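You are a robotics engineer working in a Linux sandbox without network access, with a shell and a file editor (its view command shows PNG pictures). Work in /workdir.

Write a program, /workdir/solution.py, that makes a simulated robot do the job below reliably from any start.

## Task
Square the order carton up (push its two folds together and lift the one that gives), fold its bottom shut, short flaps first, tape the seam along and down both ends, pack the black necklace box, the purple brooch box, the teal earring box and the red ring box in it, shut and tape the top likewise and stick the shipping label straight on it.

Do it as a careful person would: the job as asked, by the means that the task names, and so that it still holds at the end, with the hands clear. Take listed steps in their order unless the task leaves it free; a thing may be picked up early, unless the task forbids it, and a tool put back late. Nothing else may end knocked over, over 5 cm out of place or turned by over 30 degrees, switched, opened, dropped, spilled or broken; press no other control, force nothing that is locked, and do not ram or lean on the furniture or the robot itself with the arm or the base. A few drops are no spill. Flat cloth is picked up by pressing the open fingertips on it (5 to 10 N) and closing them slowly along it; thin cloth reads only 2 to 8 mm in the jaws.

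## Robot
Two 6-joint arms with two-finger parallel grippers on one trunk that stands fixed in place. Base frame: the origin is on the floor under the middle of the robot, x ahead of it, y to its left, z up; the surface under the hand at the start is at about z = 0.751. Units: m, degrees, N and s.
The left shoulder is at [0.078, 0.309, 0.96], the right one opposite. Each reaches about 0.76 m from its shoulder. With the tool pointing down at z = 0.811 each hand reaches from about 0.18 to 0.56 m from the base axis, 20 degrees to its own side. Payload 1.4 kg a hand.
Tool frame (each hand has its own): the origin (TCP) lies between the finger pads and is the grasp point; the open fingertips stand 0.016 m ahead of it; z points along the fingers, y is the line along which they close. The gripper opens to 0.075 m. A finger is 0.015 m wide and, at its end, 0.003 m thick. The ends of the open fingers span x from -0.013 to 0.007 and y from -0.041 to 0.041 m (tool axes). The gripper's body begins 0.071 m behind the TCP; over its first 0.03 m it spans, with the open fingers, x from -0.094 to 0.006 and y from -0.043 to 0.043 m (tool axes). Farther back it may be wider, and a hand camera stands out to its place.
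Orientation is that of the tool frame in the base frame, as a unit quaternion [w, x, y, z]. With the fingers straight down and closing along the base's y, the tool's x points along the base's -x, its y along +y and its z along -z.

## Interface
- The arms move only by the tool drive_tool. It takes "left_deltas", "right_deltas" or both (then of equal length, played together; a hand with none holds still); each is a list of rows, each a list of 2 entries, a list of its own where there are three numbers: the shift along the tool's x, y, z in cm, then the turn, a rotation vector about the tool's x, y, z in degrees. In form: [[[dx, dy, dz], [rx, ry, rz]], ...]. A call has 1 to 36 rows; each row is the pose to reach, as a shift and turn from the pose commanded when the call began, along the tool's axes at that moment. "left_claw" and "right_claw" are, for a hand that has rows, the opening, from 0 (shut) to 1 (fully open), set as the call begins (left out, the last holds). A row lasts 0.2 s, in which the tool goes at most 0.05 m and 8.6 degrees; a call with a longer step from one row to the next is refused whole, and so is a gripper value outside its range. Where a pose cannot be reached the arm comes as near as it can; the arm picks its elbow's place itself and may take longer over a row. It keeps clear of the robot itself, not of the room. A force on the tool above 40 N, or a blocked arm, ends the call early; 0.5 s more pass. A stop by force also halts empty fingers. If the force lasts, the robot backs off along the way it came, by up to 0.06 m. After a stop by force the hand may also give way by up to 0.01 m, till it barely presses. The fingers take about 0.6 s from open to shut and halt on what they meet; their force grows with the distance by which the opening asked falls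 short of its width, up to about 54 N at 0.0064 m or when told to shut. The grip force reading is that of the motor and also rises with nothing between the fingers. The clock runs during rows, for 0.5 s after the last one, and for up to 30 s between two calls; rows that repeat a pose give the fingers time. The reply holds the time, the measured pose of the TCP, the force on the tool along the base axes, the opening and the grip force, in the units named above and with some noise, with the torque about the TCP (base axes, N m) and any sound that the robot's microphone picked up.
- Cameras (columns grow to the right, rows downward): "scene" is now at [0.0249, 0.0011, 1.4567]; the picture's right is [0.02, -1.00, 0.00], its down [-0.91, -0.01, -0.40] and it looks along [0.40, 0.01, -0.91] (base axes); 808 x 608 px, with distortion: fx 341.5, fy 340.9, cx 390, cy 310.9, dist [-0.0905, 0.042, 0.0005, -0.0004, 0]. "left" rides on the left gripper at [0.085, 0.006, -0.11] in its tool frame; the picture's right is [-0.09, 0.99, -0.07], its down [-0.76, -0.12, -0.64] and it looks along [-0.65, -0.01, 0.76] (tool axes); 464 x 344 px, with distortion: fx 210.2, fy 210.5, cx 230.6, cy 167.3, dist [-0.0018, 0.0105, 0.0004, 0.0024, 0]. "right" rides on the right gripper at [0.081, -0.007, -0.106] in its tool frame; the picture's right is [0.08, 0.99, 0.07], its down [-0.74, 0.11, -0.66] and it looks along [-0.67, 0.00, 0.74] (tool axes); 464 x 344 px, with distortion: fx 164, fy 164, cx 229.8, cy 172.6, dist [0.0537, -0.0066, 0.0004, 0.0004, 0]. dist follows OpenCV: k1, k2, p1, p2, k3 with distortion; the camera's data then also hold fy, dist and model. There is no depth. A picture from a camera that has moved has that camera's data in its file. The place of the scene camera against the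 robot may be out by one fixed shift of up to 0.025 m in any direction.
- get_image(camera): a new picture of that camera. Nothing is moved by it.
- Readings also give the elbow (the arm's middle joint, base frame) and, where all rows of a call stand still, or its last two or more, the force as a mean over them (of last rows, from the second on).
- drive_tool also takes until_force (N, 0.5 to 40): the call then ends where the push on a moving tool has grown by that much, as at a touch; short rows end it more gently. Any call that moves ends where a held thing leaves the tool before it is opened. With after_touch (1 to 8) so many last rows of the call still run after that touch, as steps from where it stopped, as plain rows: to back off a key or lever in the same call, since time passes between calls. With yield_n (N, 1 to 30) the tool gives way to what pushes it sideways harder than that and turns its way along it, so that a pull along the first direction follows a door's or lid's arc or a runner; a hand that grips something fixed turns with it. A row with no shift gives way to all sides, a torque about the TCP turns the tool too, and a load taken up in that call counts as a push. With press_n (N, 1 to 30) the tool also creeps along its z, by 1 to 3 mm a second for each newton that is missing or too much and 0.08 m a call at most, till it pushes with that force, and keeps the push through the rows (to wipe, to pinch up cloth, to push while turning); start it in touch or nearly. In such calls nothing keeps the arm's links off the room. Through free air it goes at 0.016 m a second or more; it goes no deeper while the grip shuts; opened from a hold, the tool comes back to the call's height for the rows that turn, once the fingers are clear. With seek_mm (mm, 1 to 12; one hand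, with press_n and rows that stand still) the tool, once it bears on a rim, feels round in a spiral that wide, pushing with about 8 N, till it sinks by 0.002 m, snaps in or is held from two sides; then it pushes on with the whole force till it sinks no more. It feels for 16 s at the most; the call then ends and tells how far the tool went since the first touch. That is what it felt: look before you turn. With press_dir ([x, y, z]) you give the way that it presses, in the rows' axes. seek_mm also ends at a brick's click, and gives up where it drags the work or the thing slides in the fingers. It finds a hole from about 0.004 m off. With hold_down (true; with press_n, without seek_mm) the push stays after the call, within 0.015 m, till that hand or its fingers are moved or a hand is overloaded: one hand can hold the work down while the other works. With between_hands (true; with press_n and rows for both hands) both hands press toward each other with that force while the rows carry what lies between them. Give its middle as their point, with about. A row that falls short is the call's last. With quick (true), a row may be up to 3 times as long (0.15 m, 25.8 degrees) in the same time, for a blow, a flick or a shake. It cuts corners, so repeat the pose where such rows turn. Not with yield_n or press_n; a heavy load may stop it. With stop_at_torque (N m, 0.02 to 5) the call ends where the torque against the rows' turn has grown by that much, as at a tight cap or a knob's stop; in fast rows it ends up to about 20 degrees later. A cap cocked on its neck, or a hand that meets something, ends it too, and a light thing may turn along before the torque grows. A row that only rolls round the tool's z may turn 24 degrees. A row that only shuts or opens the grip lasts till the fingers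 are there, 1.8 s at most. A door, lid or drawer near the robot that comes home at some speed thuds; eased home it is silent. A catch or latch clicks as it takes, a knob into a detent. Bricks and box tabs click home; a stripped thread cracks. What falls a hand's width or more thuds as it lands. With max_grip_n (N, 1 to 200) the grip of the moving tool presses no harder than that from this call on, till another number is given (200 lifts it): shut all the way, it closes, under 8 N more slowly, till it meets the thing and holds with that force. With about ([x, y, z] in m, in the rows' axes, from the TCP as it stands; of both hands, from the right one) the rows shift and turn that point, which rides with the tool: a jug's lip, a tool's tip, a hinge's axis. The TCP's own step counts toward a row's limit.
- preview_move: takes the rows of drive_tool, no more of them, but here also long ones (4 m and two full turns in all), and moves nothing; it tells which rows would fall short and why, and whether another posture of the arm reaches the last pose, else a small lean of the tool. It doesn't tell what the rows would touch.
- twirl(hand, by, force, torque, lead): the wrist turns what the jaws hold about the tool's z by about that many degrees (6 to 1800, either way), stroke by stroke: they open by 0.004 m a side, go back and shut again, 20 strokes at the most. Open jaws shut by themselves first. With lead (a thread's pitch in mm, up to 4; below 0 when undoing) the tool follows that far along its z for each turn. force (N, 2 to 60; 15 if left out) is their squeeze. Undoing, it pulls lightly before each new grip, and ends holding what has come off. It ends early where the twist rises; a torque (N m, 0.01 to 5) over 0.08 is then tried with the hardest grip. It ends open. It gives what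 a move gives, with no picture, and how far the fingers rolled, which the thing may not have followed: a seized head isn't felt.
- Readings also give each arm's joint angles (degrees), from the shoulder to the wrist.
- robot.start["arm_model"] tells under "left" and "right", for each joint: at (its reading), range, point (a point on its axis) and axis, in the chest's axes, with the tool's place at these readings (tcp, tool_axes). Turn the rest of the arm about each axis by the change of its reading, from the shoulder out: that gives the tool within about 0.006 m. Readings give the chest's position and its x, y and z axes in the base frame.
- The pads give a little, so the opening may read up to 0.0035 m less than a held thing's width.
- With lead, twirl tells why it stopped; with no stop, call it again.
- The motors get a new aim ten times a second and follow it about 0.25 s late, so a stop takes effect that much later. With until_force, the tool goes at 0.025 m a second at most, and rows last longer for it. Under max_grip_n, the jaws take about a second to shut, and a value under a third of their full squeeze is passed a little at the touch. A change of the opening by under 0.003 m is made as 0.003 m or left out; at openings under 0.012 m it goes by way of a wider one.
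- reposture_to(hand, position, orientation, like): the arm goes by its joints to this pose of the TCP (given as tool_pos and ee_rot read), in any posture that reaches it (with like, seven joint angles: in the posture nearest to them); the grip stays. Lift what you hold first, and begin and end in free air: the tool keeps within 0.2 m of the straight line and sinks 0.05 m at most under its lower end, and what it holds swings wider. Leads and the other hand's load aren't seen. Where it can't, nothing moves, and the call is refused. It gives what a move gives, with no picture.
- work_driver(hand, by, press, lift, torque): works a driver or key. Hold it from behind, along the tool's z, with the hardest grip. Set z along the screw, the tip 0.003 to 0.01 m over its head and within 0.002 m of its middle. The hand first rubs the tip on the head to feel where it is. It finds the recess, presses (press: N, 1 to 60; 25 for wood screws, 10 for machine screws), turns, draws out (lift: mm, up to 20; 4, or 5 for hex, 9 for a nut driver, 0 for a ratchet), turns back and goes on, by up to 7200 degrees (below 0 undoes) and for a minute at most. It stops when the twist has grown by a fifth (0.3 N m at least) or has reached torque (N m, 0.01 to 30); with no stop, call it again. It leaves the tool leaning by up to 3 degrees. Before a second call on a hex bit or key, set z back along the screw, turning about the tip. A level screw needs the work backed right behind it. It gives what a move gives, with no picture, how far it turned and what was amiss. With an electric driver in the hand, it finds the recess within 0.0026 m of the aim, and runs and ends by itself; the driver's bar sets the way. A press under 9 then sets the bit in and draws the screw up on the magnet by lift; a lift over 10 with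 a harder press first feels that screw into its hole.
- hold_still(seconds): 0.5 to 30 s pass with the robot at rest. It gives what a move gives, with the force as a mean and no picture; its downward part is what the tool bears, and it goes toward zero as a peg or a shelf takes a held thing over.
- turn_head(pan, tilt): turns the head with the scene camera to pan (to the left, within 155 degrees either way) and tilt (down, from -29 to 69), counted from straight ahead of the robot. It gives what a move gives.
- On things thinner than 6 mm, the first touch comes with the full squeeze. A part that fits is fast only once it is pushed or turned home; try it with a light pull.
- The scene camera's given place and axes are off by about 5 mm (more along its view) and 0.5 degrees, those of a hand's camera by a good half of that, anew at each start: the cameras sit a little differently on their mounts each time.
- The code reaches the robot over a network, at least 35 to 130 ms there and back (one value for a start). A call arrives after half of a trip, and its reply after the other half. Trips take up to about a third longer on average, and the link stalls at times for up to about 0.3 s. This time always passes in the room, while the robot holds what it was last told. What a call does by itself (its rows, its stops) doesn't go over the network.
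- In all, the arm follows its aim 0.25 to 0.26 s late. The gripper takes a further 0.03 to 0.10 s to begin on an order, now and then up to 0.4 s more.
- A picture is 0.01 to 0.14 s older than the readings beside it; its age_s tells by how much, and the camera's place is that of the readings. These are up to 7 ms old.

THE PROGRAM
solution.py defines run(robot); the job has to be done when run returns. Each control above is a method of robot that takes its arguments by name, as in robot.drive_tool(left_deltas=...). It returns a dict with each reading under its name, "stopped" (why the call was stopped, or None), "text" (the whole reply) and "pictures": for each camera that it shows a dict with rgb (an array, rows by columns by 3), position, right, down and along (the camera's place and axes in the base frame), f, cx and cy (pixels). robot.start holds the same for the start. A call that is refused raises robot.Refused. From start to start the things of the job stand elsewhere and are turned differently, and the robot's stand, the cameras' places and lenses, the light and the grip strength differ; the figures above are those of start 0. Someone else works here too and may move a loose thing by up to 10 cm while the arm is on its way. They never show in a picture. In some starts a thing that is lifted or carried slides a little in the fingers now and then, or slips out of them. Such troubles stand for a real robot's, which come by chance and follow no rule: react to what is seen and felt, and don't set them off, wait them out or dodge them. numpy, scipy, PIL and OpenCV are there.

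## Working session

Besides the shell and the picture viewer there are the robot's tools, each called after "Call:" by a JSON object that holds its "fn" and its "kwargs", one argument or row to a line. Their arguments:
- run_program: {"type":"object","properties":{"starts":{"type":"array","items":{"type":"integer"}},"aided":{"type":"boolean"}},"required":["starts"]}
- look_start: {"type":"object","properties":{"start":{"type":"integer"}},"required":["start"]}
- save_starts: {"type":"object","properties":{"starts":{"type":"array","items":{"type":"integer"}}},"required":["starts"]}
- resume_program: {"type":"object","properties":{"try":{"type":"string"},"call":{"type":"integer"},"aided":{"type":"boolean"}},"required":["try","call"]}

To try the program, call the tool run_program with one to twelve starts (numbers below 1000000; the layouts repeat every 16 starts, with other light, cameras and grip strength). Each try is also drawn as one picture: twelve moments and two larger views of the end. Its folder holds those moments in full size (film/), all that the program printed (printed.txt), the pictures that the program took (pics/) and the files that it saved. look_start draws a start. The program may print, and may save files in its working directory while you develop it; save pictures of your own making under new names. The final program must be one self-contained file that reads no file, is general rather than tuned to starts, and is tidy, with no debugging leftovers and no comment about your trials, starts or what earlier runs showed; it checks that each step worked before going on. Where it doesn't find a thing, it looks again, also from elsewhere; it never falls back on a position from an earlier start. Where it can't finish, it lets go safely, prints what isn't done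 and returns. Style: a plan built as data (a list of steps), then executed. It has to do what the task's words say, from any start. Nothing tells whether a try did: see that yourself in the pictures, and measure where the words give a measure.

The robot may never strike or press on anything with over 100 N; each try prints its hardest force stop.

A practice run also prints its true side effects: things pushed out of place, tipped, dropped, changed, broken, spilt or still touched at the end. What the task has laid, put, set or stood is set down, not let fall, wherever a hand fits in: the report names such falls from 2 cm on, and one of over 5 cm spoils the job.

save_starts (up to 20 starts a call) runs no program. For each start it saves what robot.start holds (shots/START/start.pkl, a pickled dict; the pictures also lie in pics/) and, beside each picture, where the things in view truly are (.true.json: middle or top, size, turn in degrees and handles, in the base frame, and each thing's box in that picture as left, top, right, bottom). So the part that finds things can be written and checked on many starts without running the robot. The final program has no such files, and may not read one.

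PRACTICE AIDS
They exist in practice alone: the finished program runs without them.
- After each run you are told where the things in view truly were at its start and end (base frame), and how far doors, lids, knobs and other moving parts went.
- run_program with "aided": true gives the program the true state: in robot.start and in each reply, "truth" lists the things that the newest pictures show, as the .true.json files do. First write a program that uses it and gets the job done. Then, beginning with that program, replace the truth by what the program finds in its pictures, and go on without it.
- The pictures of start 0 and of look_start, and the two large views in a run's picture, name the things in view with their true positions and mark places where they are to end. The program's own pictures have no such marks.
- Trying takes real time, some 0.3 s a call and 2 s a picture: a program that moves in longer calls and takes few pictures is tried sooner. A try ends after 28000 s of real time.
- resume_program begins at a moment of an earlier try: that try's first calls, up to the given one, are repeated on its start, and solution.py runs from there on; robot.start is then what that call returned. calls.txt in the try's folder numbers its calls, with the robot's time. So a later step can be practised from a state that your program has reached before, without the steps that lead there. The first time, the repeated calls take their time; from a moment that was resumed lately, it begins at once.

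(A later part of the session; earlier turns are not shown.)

```bash
cd /workdir && sed -n '606,640p' runs/113_start571/log.txt | grep -v "^PIC" | cut -c1-150; sed -n '/^def tune/,/^class Room/p;/def squeeze/,/def go/p;/def blocks(self, /,/def balls/p' dev/room.py; python3 -c "
from PIL import Image
d='runs/113_start571/'
im=Image.new('RGB',(1392,400))
im.paste(Image.open(d+'343l.png'),(0,0)); im.paste(Image.open(d+'346s.png').crop((180,120,412,320)).resize((464,400)),(464,0)); im.paste(Image.open(d+'362l.png'),(928,0))
im.save('/tmp/m.png')"
```

```text
  SEE teal earring box l -0.39 [386 -338] y-7 ERR [-229 -464 5] 6.1 
   NO
>> 6 0 place_carton
  SEE carton s 0.60 [406 -367] y-91 sk93 [1 0 1 1] ERR [1 -1 -1] -0.0 sk0 [1 0 -1 0] 
CHECKPOINT place_carton 1.2 s 408
>> 6 1 take_out_fallen_box
CHECKPOINT take_out_fallen_box 0.0 s 408
>> 6 2 pack_box
  SEE teal earring box s 3.00 [613 126] y168 ERR [-3 -1 -1] 1.5 
#410 t=707 l[622 123 837] e[2 -1 -3] f[1 0 -1] g72.0  
  SEE teal earring box l 2.64 [611 128] y168 ERR [-5 2 -1] 1.0 
#412 t=709 l[617 124 789] e[-1 -3 9] f[4 -1 -6] g72.0  
#413 t=711 l[615 120 787] e[-3 -6 7] f[3 0 -4] g48.2  label[0.69,0.094,0.829] y-95 t0
#414 t=713 l[615 124 828] e[-2 -3 -1] f[0 1 1] g48.2  label[0.69,0.094,0.828] y-95 t0
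  tune set_box_down [0.394 -0.085 130] 1.8 0:lsnug-7@-32
#415 t=717 l[400 -90 828] e[1 1 -2] f[0 -1 -1] g48.2  
#416 t=719 l[402 -95 790] e[3 -4 10] f[1 -2 -4] g48.2  
#417 t=720 l[399 -92 780] e[0 -1 1] f[1 -1 -2] g68.2  
#418 t=721 l[398 -92 829] e[-1 -2 0] f[0 0 1] g68.2  
#419 t=725 l[322 417 1016] e[0 0 1] f[0 0 -1] g68.2  
  SEE teal earring box s 2.89 [402 -93] y129 ERR [1 1 -1] -0.9 
#421 t=730 r[407 -107 842] e[-4 -3 0] f[0 0 1] g71.8  
  SEE teal earring box r 3.85 [401 -93] y130 ERR [-1 1 -1] -0.3 
#423 t=732 r[409 -106 783] e[-1 -3 1] f[0 1 -2] g71.8  
#424 t=734 r[407 -106 781] e[-3 -2 -1] f[0 0 0] g48.8  
#425 t=736 r[409 -104 830] e[-1 0 -2] f[0 0 1] g48.8  
#426 t=741 r[401 -401 969] e[-3 -2 -2] f[0 1 2] g48.8  
  SEE carton s 0.59 [406 -367] y-91 sk93 [1 0 0 1] ERR [0 -1 -1] -0.2 sk0 [1 0 -1 0] here 0.59 gulf 1
#428 t=745 r[417 -404 799] e[0 1 -1] f[1 -1 -1] g48.8  
def tune(cost, usual, spread, rounds=7, batch=30):
    """The values near the usual ones for which a cost is least, and that cost."""
    usual, spread = np.array(usual, float), np.array(spread, float)
    dice = np.random.default_rng(0)
    tried = [(cost(usual), np.zeros(len(usual)))]
    width = np.full(len(usual), 1.2)
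    for k in range(rounds if tried[0][0] > 0.02 else 0):
        for _ in range(batch if k else 2 * batch):
            x = tried[dice.integers(min(len(tried), 4)) if k else 0][1] + width * dice.standard_normal(len(usual))
            if k == 0 or 0.1 * x @ x < tried[3][0]:
                tried.append((cost(usual + x * spread) + 0.1 * x @ x, x))
        tried.sort(key=lambda t: t[0])
        width = 0.4 * width + 0.4 * np.std([x for _, x in tried[:6]], 0)
    total, x = tried[0]
    return usual + x * spread, total - 0.1 * x @ x


class Room:
    def blocks(self, skip=()):
        return np.vstack([b for name, b in self.things.items() if name not in skip])

    def space(self, points, name):
        """How far some points of a thing lie from all other things, taken to reach far down, and its lowest from the table's edge."""
        blocks, (back,) = self.blocks([name, "table"]), self.things["back"]
        blocks[:, [2, 14]] += [-0.1, 0.1]
        normal = back[3:12:3]
        before = ((back[:3] - points * LEVEL - self.level * Z) @ normal - back[12]) / np.hypot(*normal[:2])
        edge = np.where(points[..., 2] < self.level + 0.015, TABLE_DEPTH + 0.025 - before, 1)
        return np.minimum(distances(points.reshape(-1, 3), blocks).reshape(edge.shape), edge)

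    def carry(self, hand, name):
        """From now on a thing rides with a hand."""
        p, R = self.rig.arm[hand].pose
        self.load[hand], self.carried[hand] = (filled(self.things.pop(name)) - p) @ R, name

    def drop(self, hand):
        self.load[hand], self.rig.arm[hand].weight = np.zeros((0, 3)), 0.0
        self.carried.pop(hand, None)

    def balls(self, hand, q, gap=None):
    def squeeze(self, poses, gap, blocks, want=0.02, snug=None):
        """How awkward some hands' poses are: 0 with room and reach to spare, about 4 with none.

        The whole arm should keep `want` from the blocks; `snug` ones may be near the fingertips.
        """
        cost, shapes = 0.0, []
        for hand, pose in poses.items():
            arm = self.rig.arm[hand]
            spare = arm.margin(pose)
            cost += 4 * max(0, 1 - spare / 12) ** 2
            if spare <= 0:
                cost += 8
                continue
            balls, clear = self.clearance(hand, arm.joints(pose), gap[hand] if isinstance(gap, dict) else gap, blocks)
            shapes.append(balls)
            cost += 4 * max(0, 1 - clear / want) ** 2
            if snug is not None:
                behind = np.clip(np.abs((balls[:, :3] - pose[0]) @ pose[1][:, 2] - TIP[2]) / 4 - 0.007, -0.005, 0.012)
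                cost += 4 * max(0, (behind + balls[:, 3] - distances(balls[:, :3], snug)).max() / 0.012) ** 2
        if len(shapes) == 2:
            cost += 4 * max(0, 1 - self.between(*shapes) / 0.025) ** 2
        return cost

    def route(self, hand, goal, gap, want=0.03):
        """Joint angles to pass on a clear way to the goal; where no wide way is found, on a narrow one."""
        arm, blocks, other = self.rig.arm[hand], self.blocks(), self.other(hand)

        def clearance(q):
            balls, clear = self.clearance(hand, q, gap, blocks)
            return min(clear, self.between(balls, other))

        def length(a, b):
            return np.linalg.norm((a - b) * [0.008, 0.008, 0.007, 0.0045, 0.0035, 0.0025])

        ends = [(q, clearance(q) - 0.003) for q in (arm.want, goal)]

        def clear(a, b):
            n = 2 + int(length(a, b) / 0.025)
            for s in sorted(np.arange(1, n + 1), key=lambda i: -(i & -i) - n * (i == n)):
                q = a + (b - a) * s / n
                if clearance(q) < min(want, *(c + 3 * want * length(q, e) for e, c in ends)):
                    return False
            return True

        if clear(arm.want, goal):
            return [goal]
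        dice = np.random.default_rng(0)
        trees = [[arm.want]], [[goal]]
        for tree in trees:
            p, R = arm.true_pose(tree[0][0], 0)
            for up in (0.03, 0.07, 0.12):
                if arm.margin((p + up * Z, R)) > 1 and clear(tree[-1][-1], arm.joints((p + up * Z, R))):
                    tree.append(tree[-1] + [arm.joints((p + up * Z, R))])
        found = [a + b[::-1] for a, b in product(*trees) if clear(a[-1], b[-1])]
        for k in range(0 if found else 600):
            q = arm.want + dice.random() * (goal - arm.want) + [0, -8, -4, 0, 0, 0]
            q = np.clip(q + dice.standard_normal(6) * min(12 + k / 8, 35), arm.kin.LOW + 10, arm.kin.HIGH - 10)
            links = []
            for tree in trees:
                near = min(tree, key=lambda chain: length(chain[-1], q) + 0.05 * len(chain))
                for stop in (q, near[-1] + (q - near[-1]) * min(0.5, 0.08 / length(q, near[-1]))):
                    if stop[2] > 20 and clear(near[-1], stop):
                        tree.append(near + [stop])
                        links += [tree[-1]] if stop is q else []
                        break
            if len(links) == 2:
                found.append(links[0] + links[1][-2::-1])
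                if len(found) == 5:
                    break
        if not found:
            check(want > 0.01, f"the {hand} arm finds no clear way")
            return self.route(hand, goal, gap, 0.005)
        return min(found, key=lambda chain: sum(map(length, chain, chain[1:])))[1:]

    def go(self, hand, goal, claw=None):
```

View /tmp/m.png

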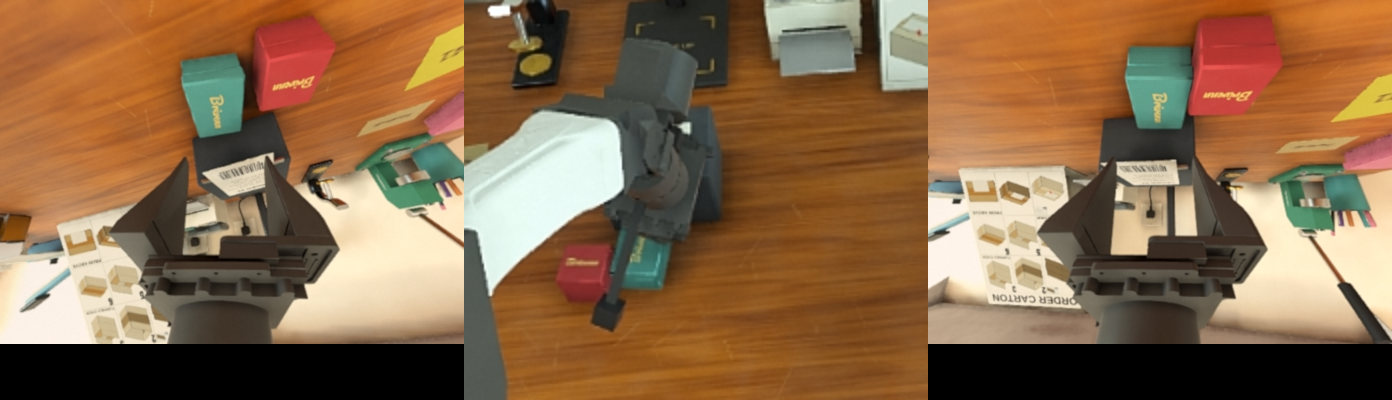

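```bash
cd /workdir && cat final.sh mk.sh && ls dev && grep -n "def " dev/pack.py
```

```text
#!/bin/sh
# builds the final, self-contained solution.py (and a copy final_solution.py)
cd /workdir/dev
cat head.txt kin.py rig.py cam.py calib.py room.py job.py sight_things.py sight_gun.py sight_carton.py see.py erect.py flaps.py tape.py pack.py label.py main.py \
 | grep -v "^ *\(log(\|note_seen(\|after_call(\|after_look(\|rig\.debug = \|p, R = right.pose; d = \)" > ../solution.py
python3 - <<'EOP'
s = open('/workdir/solution.py').read()
for a, b in (("""        model = start.get("arm_model")
        self.want = self.kin.from_reading(model[hand]["at"]) if model else self.q
""", """        self.want = self.kin.from_reading(start["arm_model"][hand]["at"])
"""), (' if h in robot.start.get("pictures", ())}', '}')):
    assert a in s
    s = s.replace(a, b)
open('/workdir/solution.py', 'w').write(s)
EOP
cd ..; cp solution.py /workdir/dev/final_solution.txt
python3 - <<'EOP'
import ast, builtins, re
src = open('/workdir/solution.py').read(); tree = ast.parse(src)
stored = {n.id for n in ast.walk(tree) if isinstance(n, ast.Name) and not isinstance(n.ctx, ast.Load)} | {n.name for n in ast.walk(tree) if isinstance(n, (ast.FunctionDef, ast.ClassDef, ast.ExceptHandler))} | {n.arg for n in ast.walk(tree) if isinstance(n, ast.arg)} | {(a.asname or a.name) for n in ast.walk(tree) if isinstance(n, (ast.Import, ast.ImportFrom)) for a in n.names}
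loaded = {n.id for n in ast.walk(tree) if isinstance(n, ast.Name) and isinstance(n.ctx, ast.Load)}
attrs = {n.attr for n in ast.walk(tree) if isinstance(n, ast.Attribute) and isinstance(n.ctx, ast.Load)}
print('undefined', loaded - stored - set(dir(builtins)))
print('unused', stored - loaded - attrs - {'_', 'run', '__init__', None}, {n.attr for n in ast.walk(tree) if isinstance(n, ast.Attribute)} - attrs)
for f in ast.walk(tree):
    if isinstance(f, ast.FunctionDef):
        s = {n.id for n in ast.walk(f) if isinstance(n, ast.Name) and isinstance(n.ctx, ast.Store)} | {a.arg for a in f.args.args}
        u = s - {n.id for n in ast.walk(f) if isinstance(n, ast.Name) and isinstance(n.ctx, ast.Load)} - {'_', 'self'}
        if u: print('  unused in', f.name, u)
print(len(src.split('\n')), 'lines; longest', max(map(len, src.split('\n'))))
EOP
#!/bin/sh
# ./mk.sh [python line appended] ; env T=tail lines, D=dry start|no, X=extra dev file
cd /workdir/dev; cat $(cat parts.txt) job.py sight_things.py sight_gun.py sight_carton.py see.py erect.py flaps.py tape.py pack.py label.py main.py truesight.py drive.py $X > ../solution.py; cd ..; echo "$1" >> solution.py
cd /tmp; [ "$D" = no ] || python3 /workdir/dev/dry.py $D 2>&1 | grep -v "(check\|roller s" | tail -${T:-8} | cut -c1-200
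ba.py
ba2.py
calib.py
cam.py
dbg.py
drive.py
dropper.py
dry.py
erect.py
exp1.py
exp10.py
exp11.py
exp12.py
exp13.py
exp14.py
exp15.py
exp16.py
exp17.py
exp18.py
exp19.py
exp2.py
exp20.py
exp21.py
exp22.py
exp23.py
exp24.py
exp25.py
exp26.py
exp27.py
exp28.py
exp29.py
exp3.py
exp30.py
exp31.py
exp32.py
exp33.py
exp34.py
exp35.py
exp36.py
exp37.py
exp38.py
exp39.py
exp4.py
exp40.py
exp41.py
exp42.py
exp43.py
exp44.py
exp45.py
exp5.py
exp6.py
exp7.py
exp8.py
exp9.py
final_096.txt
final_100.txt
final_104.txt
final_105.txt
final_solution.txt
flaps.py
head.txt
job.py
kin.py
label.py
lib.py
main.py
mkds.py
mont.py
pack.py
parts.txt
prim.py
ref.py
rig.py
room.py
routelog.py
see.py
sight_carton.py
sight_gun.py
sight_things.py
sol.py
stepwise.py
tape.py
tbox.py
tcal.py
tcar.py
tcar2.py
tfall.py
tgun.py
truesight.py
15:def box_grasp(box, way, pitch, offset, lean=0.0, deep=0.0):
20:def grasp_ways(box):
24:def grasp_cost(job, hand, name, box, pose):
30:def grasp_to_pack(job, name, box):
35:def grasp_to_pass(job, name, box, hand="left"):
41:def check_held(job, hand, name):
45:def pick_box(job, hand, name, choose):
64:def set_box_down(job, hand, usual=None, handy=False):
69:    def laid(x):
72:    def cost(x):
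89:def make_room(job):
98:def is_inside(carton, box):
102:def find_in_carton(job, name, view, up=0.0):
107:def is_packed(job, name):
118:def take_out_fallen_box(job, name):
137:def beside_carton(job):
141:def pack_box(job, name):
149:    def inside(along, across, up, lean, behind):
154:    def fingertip(across, up=0.0):
```

```bash
cd /workdir && cat dev/pack.py
```

```text
# ---------------------------------------------------------------- packing

# Where a box is set down in the carton (along, across), at which end the hand's camera is, the hand's pitch and lean,
# the grip's offset from the box's middle, and how far the box is then slid across.
Slot = namedtuple("Slot", "along across end pitch lean offset slide")
SLOTS = {"black necklace box": Slot(-0.03, 0.01, -1, 16, 11, -0.007, -0.052),
         "purple brooch box": Slot(-0.048, 0.02, -1, 15, 17, -0.02, 0),
         "teal earring box": Slot(0.052, 0.015, 1, 17, 13, -0.014, 0.03),
         "red ring box": Slot(0.068, -0.014, 1, 7, -7, -0.003, 0)}
BOX_GRIP, BOX_ROOM = 18, 0.022


def box_grasp(box, way, pitch, offset, lean=0.0, deep=0.0):
    R = turn(Z, way) @ box.R
    return box.p + R @ [offset, 0, box.size[2] / 2 - deep], R @ turn(X, lean) @ turn(Y, -pitch) @ frame(-Z, x=X)


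def grasp_ways(box):
    return range(0, 360, 90 if box.size[0] == box.size[1] else 180)


def grasp_cost(job, hand, name, box, pose):
    room = job.room
    others, table = room.blocks([name, "table"]), np.array(room.things["table"])
    return sum(room.squeeze({hand: p}, min(FULL_GAP, box.size[1] + BOX_ROOM), others, 0.015, table) for p in (pose, raised(pose, 0.06)))


def grasp_to_pack(job, name, box):
    holds = [(way, SLOTS[name].pitch, SLOTS[name].offset, 0, -0.002) for way in grasp_ways(box)]
    return min((grasp_cost(job, "right", name, box, box_grasp(box, *hold)), hold) for hold in holds)


def grasp_to_pass(job, name, box, hand="left"):
    found = [(tune(lambda x: grasp_cost(job, hand, name, box, box_grasp(box, way, *x)),
                   [-10, 0, 0], [15, (box.size[0] - 0.04) / 6, 5], 4, 12), way) for way in grasp_ways(box)]
    return min((cost, (way, *x)) for (x, cost), way in found)


def check_held(job, hand, name):
    check(abs(job.arm[hand].gap + 0.001 - job.things[name].size[1]) < 0.005, f"the {name} is not between the fingers")


def pick_box(job, hand, name, choose):
    for _ in range(4):
        box = job.things[name]
        job.hold = choose(job, name, box)[1]
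        job.go(hand, raised(box_grasp(box, *job.hold), 0.06), min(FULL_GAP, box.size[1] + BOX_ROOM))
        seen = see_box(job, name, hand)
        box = job.note(name, max((seen.shifted([0, 0, way]) for way in grasp_ways(seen)), key=lambda alike: np.sum(alike.R * box.R)))
        pose = box_grasp(box, *job.hold)
        if (np.array(apart(raised(pose, 0.06), job.arm[hand].aim)) < [0.01, 8]).all():
            break
    else:
        raise Trouble(f"the {name} does not lie still")
    job.move({hand: [raised(pose, 0.035), pose]}, step=0.015)
    job.jaws(hand, 0, max_grip_n=BOX_GRIP)
    check_held(job, hand, name)
    job.room.carry(hand, name)
    job.move({hand: raised(pose, 0.05)}, step=0.015)


def set_box_down(job, hand, usual=None, handy=False):
    """Set the held box down near a place (x, y, yaw), or near where it was; if handy, so that the right hand can pack it."""
    name = job.room.carried[hand]
    box, (way, *hold) = job.things[name], job.hold[:3]

    def laid(x):
        return Block([x[0], x[1], box.p[2]], turn(Z, x[2]), box.size)

    def cost(x):
        return (grasp_cost(job, hand, name, laid(x), box_grasp(laid(x), 0, *hold)) + 3 * job.crowding(laid(x), name)
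                + (handy and grasp_to_pack(job, name, laid(x))[0]))

    x, _ = tune(cost, usual or [*box.p[:2], bearing(box.R[:, 0]) + way], [0.03, 0.035, 20], 6, 20)
    pose = box_grasp(laid(x), 0, *hold)
    job.go(hand, raised(pose, 0.05))
    check_held(job, hand, name)
    job.move({hand: pose}, step=0.012)
    job.jaws(hand, box.size[1] + 0.018, max_grip_n=200)
    job.room.drop(hand)
    job.note(name, laid(x))
    job.move({hand: raised(pose, 0.05)})
    job.park(hand)
    see_box(job, name)


def make_room(job):
    """Put aside the boxes that lie where the carton is to be squared up."""
    needed = Block([*FOR_SQUARING[:2], job.room.level], turn(Z, FOR_SQUARING[2]), [LENGTH, WIDTH, DEPTH]).blocks()
    for name in BOXES:
        if distances(filled(job.things[name].blocks()), needed).min() < 0.02:
            pick_box(job, "left", name, grasp_to_pass)
            set_box_down(job, "left", [0.37, 0.2, 180])


def is_inside(carton, box):
    return (np.abs((box.p - carton.p) @ carton.R)[:2] < [LENGTH / 2, WIDTH / 2]).all()


def find_in_carton(job, name, view, up=0.0):
    score, box = find_box(view, name, job.things[name].size, job.carton.p * LEVEL + (job.room.level + 2 * CARD + up) * Z, LENGTH / 2)
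    return score * is_inside(job.carton, box), box


def is_packed(job, name):
    if name in job.room.things or name in job.fallen:
        return False
    try:
        return bool(see(job, name, partial(find_in_carton, job, name), 1.3, job.carton.p, "right"))
    except Trouble:
        return False
    finally:
        job.park("right")


def take_out_fallen_box(job, name):
    """A box that has slipped from the fingers into the carton is taken out again, to be packed properly."""
    if name not in job.fallen:
        return
    job.fallen.remove(name)
    view = look_down_on(job, "right", job.carton.p)
    score, box = best(find_in_carton(job, name, view, up) for up in (0, 0.03))
    note_seen(job, name, score, box, view, np.hstack(grasp_to_pass(job, name, box, "right")))
    if score < 1.5:
        return
    check(grasp_to_pass(job, name, box, "right")[0] < 9, f"the {name} cannot be taken up again")
    try:
        job.note(name, box)
        pick_box(job, "right", name, partial(grasp_to_pass, hand="right"))
    finally:
        job.room.things.pop(name, None)
    set_box_down(job, "right", beside_carton(job), handy=True)


def beside_carton(job):
    return [0.39, job.carton.p[1] + 0.23, 130]


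def pack_box(job, name):
    slot, c = SLOTS[name], job.carton
    if grasp_to_pack(job, name, see_box(job, name))[0] > 2:
        pick_box(job, "left", name, grasp_to_pass)
        set_box_down(job, "left", beside_carton(job), handy=True)
    pick_box(job, "right", name, grasp_to_pack)
    _, width, height = job.things[name].size

    def inside(along, across, up, lean, behind):
        R = turn(X, lean)
        return (c.p + c.R @ ([along, across, up - DEPTH / 2 - 0.002] + R[:, 2] * behind),
                c.R @ R @ turn(Y, -slot.end * slot.pitch) @ frame(-Z, x=slot.end * X))

    def fingertip(across, up=0.0):
        return inside(slot.along - slot.end * 0.006, across, height - 0.004 + up, 3 + 280 * across, TIP[2])

    along, low = slot.along + slot.end * slot.offset, 0.013 + abs(math.sin(math.radians(slot.lean))) * width / 2 + height / 2
    way_in = [inside(*key, height / 2 + 0.002) for key in (
        (along - 0.1 * slot.along, 0, 0.19 + height / 2, 8), (along, slot.across / 2, low + 0.07, (slot.lean + 8) / 2),
        (along, slot.across, low + 0.025, slot.lean), (along, slot.across, low, slot.lean))]
    job.go("right", way_in[0])
    check_held(job, "right", name)
    check_unmoved(job)
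    job.move({"right": way_in[1:]}, step=0.012)
    job.jaws("right", width + 0.011, max_grip_n=200)
    job.room.drop("right")
    job.move({"right": way_in[2]}, step=0.012)
    if slot.slide:
        side = np.sign(slot.slide)
        first, last = slot.across - side * (width / 2 + 0.011), slot.across + slot.slide - side * (width / 2 + 0.004)
        job.move({"right": fingertip(slot.across, 0.026)}, step=0.01)
        job.jaws("right", 0)
        job.move({"right": [fingertip(first, 0.026), fingertip(first)]}, step=0.01)
        if side > 0:
            job.move({"right": [fingertip(last), fingertip(last - 0.006, 0.025)]}, step=0.01)
        else:
            for k in (0.35, 0.7, 1):
                spread = inside(slot.along + 0.006, first + k * (0.016 - first), height - 0.004, 13 - 5 * k, TIP[2])
                job.move({"right": spread}, step=0.004, claws={"right": 0.95 * k})
            job.jaws("right", 0.03)
    job.move({"right": way_in[1::-1]}, step=0.02)
```

```bash
cd /workdir && cat dev/see.py && cat dev/main.py
```

```text
# ---------------------------------------------------------------- looking

EYE = np.array([0.083, 0, -0.108])


def look_down_on(job, hand, spot):
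    """A hand's picture of a spot from above."""
    arm, blocks = job.arm[hand], job.room.blocks()

    def cost(q):
        p, R = pose = arm.true_pose(q, 0)
        sight = spot - p - R @ EYE
        return (2 * job.room.squeeze({hand: pose}, FULL_GAP, blocks, 0.04) + np.sum((sight / 0.1 + 3.3 * Z) ** 2)
                + np.sum(((unit(sight) @ R - turn(Y, -18) @ Z) / 0.15) ** 2))

    job.go(hand, arm.true_pose(tune(cost, arm.USUAL, [35, 20, 25, 30, 25, 50], 12, 40)[0], 0), FULL_GAP)
    job.rig.grip({hand: arm.claw})
    view = job.look(hand)
    job.park(hand)
    return view


def see(job, name, find, enough, near, camera="scene"):
    """Find a thing with a camera; failing that, with the free hands out of the way, and then with their cameras."""
    def views():
        yield job.look(camera)
        for hand in free:
            job.park(hand)
        yield job.look()
        for hand in free:
            with suppress(Trouble):
                yield look_down_on(job, hand, near * LEVEL + job.room.level * Z)

    free = [h for h in HANDS[::1 if near[1] > 0 else -1] if h not in job.room.carried and not job.arm[h].push.any()]
    for view in views():
        score, thing = find(view)
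        note_seen(job, name, score, thing, view)
        if score > enough:
            return thing
    raise Trouble(f"the {name} is not to be seen")


def see_carton(job):
    """The carton as it should be by now; failing that, as it was last seen."""
    def find(view):
        found = find_carton(view, job.carton, job.tints)
        return found if found[0] > 0.5 and not job.troubles else best([found, find_carton(view, job.things["carton"], job.tints)])

    job.expect(job.note("carton", see(job, "carton", find, 0.42, job.carton.p)))
    follow_the_rest(job)
    return job.carton


def find_on_table(job, view, name, size, near, reach):
    """A box anywhere but among the machines."""
    def barred(places):
        back, feeder = (distances(places, np.array(job.room.things[machine])) for machine in ("back", "feeder"))
        return (back < 0.075) | (feeder < 0.012)

    return find_box(view, name, size, near * LEVEL + job.room.level * Z, reach, barred)


def follow_the_rest(job):
    """Keep track of the boxes and the gun as far as the last picture shows them."""
    for name, thing in job.things.items():
        if name in BOXES and name in job.room.things:
            score, box = find_on_table(job, job.view, name, thing.size, thing.p, 0.11)
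            if score > 2 and np.linalg.norm(box.p - thing.p) > 0.01:
                note_seen(job, name, score, box, job.view, True)
                job.note(name, box)
    if "gun" in job.room.things:
        score, gun = find_gun(job.view, job.things["gun"].p * LEVEL + job.room.level * Z, 0.11)
        if score > 0.85 and np.linalg.norm(gun.p - job.things["gun"].p) > 0.01:
            note_seen(job, "tape gun", score, gun, job.view, True)
            note_gun(job, gun)


def check_unmoved(job):
    """With the hands near it, the carton should still be where it was."""
    there, carton = find_carton(job.look(), job.carton, job.tints)
    here, _ = fit_edges(job.view, job.carton.shifted, [0.002, 0.002, 1, 1] + [0.5] * 4, (2, 2))
    note_seen(job, "carton", there, carton, job.view, 'here %.2f gulf %.0f' % (here, 1000 * gulf(carton.place, job.carton.place)))
    check(gulf(carton.place, job.carton.place) < 0.01 or there < here + 0.06, "the carton has been moved")


def note_gun(job, gun):
    """If the gun has been moved while it lay on the table, the place where it belongs has moved with it."""
    home, last = job.gun_home, job.things.get("gun")
    if home is None:
        job.gun_home, job.gun_colours = gun, gun_colours(job.view, gun)
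    elif "gun" not in job.fallen and np.linalg.norm(gun.p - last.p) > 0.03:
        job.gun_home = Gun(home.p + gun.p - last.p, gun.R @ last.R.T @ home.R)
    return job.note("gun", gun)


def see_gun(job, camera="scene"):
    def find(view):
        if "gun" not in job.fallen or camera in HANDS:
            return find_gun(view, near * LEVEL + floor, reach)
        score, gun = find_fallen_gun(view, near * LEVEL + floor, reach, job.gun_colours, job.carton.blocks())
        return score + 0.2, gun

    near, reach = (job.things["gun"].p, 0.16) if "gun" in job.room.things else (WORK - 0.42 * Y, 0.32)
    floor = job.room.level * Z
    return note_gun(job, see(job, "tape gun", find, 0.75, near, camera))


def see_box(job, name, camera="scene"):
    """A box near where it was, as it lay or upright; failing that, anywhere and on any face. In its old place a fainter match will do."""
    def find(view):
        score, found = best(find_on_table(job, view, name, lying, near, reach) for lying in {tuple(size), BOXES[name]})
        if score < 1.8:
            score, found = best(find_on_table(job, view, name, BOXES[name] @ order, WORK, 0.4) for order in np.array([[X, Y, Z], [X, Z, Y]]))
        return score + 0.4 * (np.linalg.norm(found.p - near) < 0.01), found

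    box = job.things.get(name)
    near, size, reach = (box.p, box.size, 0.12) if box else (WORK + 0.1 * Y, BOXES[name], 0.3)
    return job.note(name, see(job, name, find, 1.7, near, camera))


def see_label(job):
    near = WORK + [0.12, 0.06, job.room.level + FEEDER[2]]
    label = job.note("label", see(job, "label", lambda view: find_label(view, near, 0.28, range(-54, 55, 6)), 1.8, near))
    job.note("feeder", Block(label.p + label.R @ [0.026, 0, -FEEDER[2] / 2], label.R, FEEDER))
    return label


def check_gun_held(job):
    check(job.arm["right"].gap > 0.015, "the tape gun is not in the hand")


def see_held_gun(job):
    """Find the gun's place in the right hand and tell whether it sits well. With no hub to be seen, it hangs by its handle's end."""
    check_gun_held(job)
    view = job.rig.look("right")
    p, R = view.tool

    def model(x):
        S = R @ GUN_GRASP[1].T
        return Gun(p + S @ (x[:3] - GUN_GRASP[0]), S @ turn(Y, x[3]))

    def fit(z):
        shifts = np.outer(np.arange(-0.018, 0.019, 0.002), X) + z * Z
        x = np.r_[shifts[hub_contrast(view, model(np.zeros(4)), shifts).argmax()], 0]
        return fit_hub(view, model, x, np.array([0.01, 0.004, 0.015, 6]), (0.006, 0.004, 0.003))

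    gun, miss = min(map(fit, (-0.03, -0.015, -0.005, 0.005, 0.015)), key=lambda found: found[1])
    log('  held', np.round(1000 * ((gun.p - p) @ R @ GUN_GRASP[1].T + GUN_GRASP[0]), 1), rotvec(GUN_GRASP[1] @ R.T @ gun.R), '%.3f mm' % (1000 * miss), '%.2f' % hub_contrast(view, gun)[0])
    sits_well = hub_contrast(view, gun)[0] > min(0.4, miss / 0.00011)
    gun = job.note("gun", gun if sits_well else model(np.array([0.06, 0, -0.033, 0])))
    job.held = Gun((gun.p - p) @ R, R.T @ gun.R)
    job.room.carry("right", "gun")
    return sits_well


def see_held_label(job, way):
    """The label in the left hand, which should point a certain way."""
    p, R = job.arm["left"].pose
    for _ in range(2):
        share, label = find_held_label(job.rig.look("scene"), p + R @ TIP, way)
        note_seen(job, "label", share, label, job.view, 'droop %.0f' % math.degrees(math.asin(-label.R[2, 0])))
        if share > 0.3:
            return label
    raise Trouble("the label is not in the hand")


def look_around(job):
    """Learn the arms' and cameras' errors, and find the table and all things on it."""
    views, points = survey(job.rig)
    job.room = room = Room(job.rig, table_height(points))
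    room.things["back"] = [backdrop(points)]
    job.expect(job.note("carton", see(job, "flat carton", lambda view: find_flat_carton(view, room.level), 0.42, WORK - 0.2 * Y)))
    job.tints = tints(views[-1], job.carton)
    see_label(job)
    see_gun(job)
    for name in BOXES:
        see_box(job, name)
    job.park()


def knows_all_things(job):
    return all(name in job.things for name in BOXES)


def look_again(job):
    if knows_all_things(job):
        see_carton(job)
        see_gun(job)


# ---------------------------------------------------------------- the plan

# Each step is a list of actions, which pass over what is done already, and the test that it has worked.
Step = namedtuple("Step", "what actions worked")
TAPING = [partial(right_gun, until=is_gun_handy), fold_long_flaps, take_gun, tape_seam, put_gun_back]
PLAN = [
    Step("find the things", [look_around], knows_all_things),
    Step("square the carton up", [make_room, place_flat_carton, open_carton, stand_carton_up, square_carton], is_square),
    Step("shut and tape its bottom",
         [partial(fold_short_flaps, usual=TUCKING), partial(place_carton, places=FOR_THE_BOTTOM), *TAPING], is_taped),
    Step("turn it over", [turn_carton_over], is_turned_over),
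    *(Step(f"pack the {name}",
           [partial(place_carton, places=FOR_PACKING), partial(take_out_fallen_box, name=name), partial(pack_box, name=name)],
           partial(is_packed, name=name)) for name in BOXES),
    Step("shut and tape its top",
         [partial(place_carton, places=FOR_THE_TOP), partial(fold_short_flaps, usual=BENDING), trap_short_flaps, *TAPING], is_taped),
    Step("stick the shipping label on it", [take_label, stick_label], is_labelled),
    Step("leave the tape gun as it lay", [look_again, partial(right_gun, until=is_gun_home)], is_gun_home),
]
TRIES = 7


def let_go(job):
    """After trouble: take the hands off everything and set down what they still hold."""
    room, mishaps = job.room, (Trouble, job.rig.robot.Refused)
    job.rig.take(job.rig.robot.hold_still(seconds=0.5))
    for hand in ("right", "left"):
        arm = job.arm[hand]
        if arm.gap < 0.008 and room.carried.get(hand, "label") != "label":
            job.fallen.add(room.carried[hand])
            room.drop(hand)
        if job.is_parked(hand):
            continue
        with suppress(*mishaps):
            job.bear(**{hand: NONE})
            if hand not in room.carried:
                job.jaws(hand, arm.gap + 0.015, max_grip_n=200)
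        with suppress(*mishaps):
            arm.at, up = TIP, raised(arm.aim, 0.05)
            job.rig.swing({hand: up if arm.margin(up) > 0 else arm.want + LIFT}, step=0.02)
    for hand, name in list(room.carried.items()):
        if name == "gun":
            put_gun_back(job)
        elif name in BOXES:
            set_box_down(job, hand)
    with suppress(*mishaps):
        job.park("right")
    job.park()


def attempt(job, step):
    """Do a step. After trouble, let go, look how things stand and go on from there."""
    job.troubles = []
    while len(job.troubles) < TRIES:
        try:
            if job.troubles:
                let_go(job)
                look_again(job)
                if step.worked(job):
                    return True
            for action in step.actions:
                action(job)
            check(step.worked(job), "the pictures do not show it done")
            return True
        except (Trouble, job.rig.robot.Refused) as trouble:
            job.troubles.append(str(trouble))
    return False


def run(robot):
    job = Job(robot)
    for k, step in enumerate(PLAN):
        if not attempt(job, step):
            with suppress(Trouble, robot.Refused):
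                let_go(job)
            print(f"Given up, because {job.troubles[-1]}. Not done: {'; '.join(later.what for later in PLAN[k:])}.")
            return
    print("The order is packed, taped and labelled.")
```

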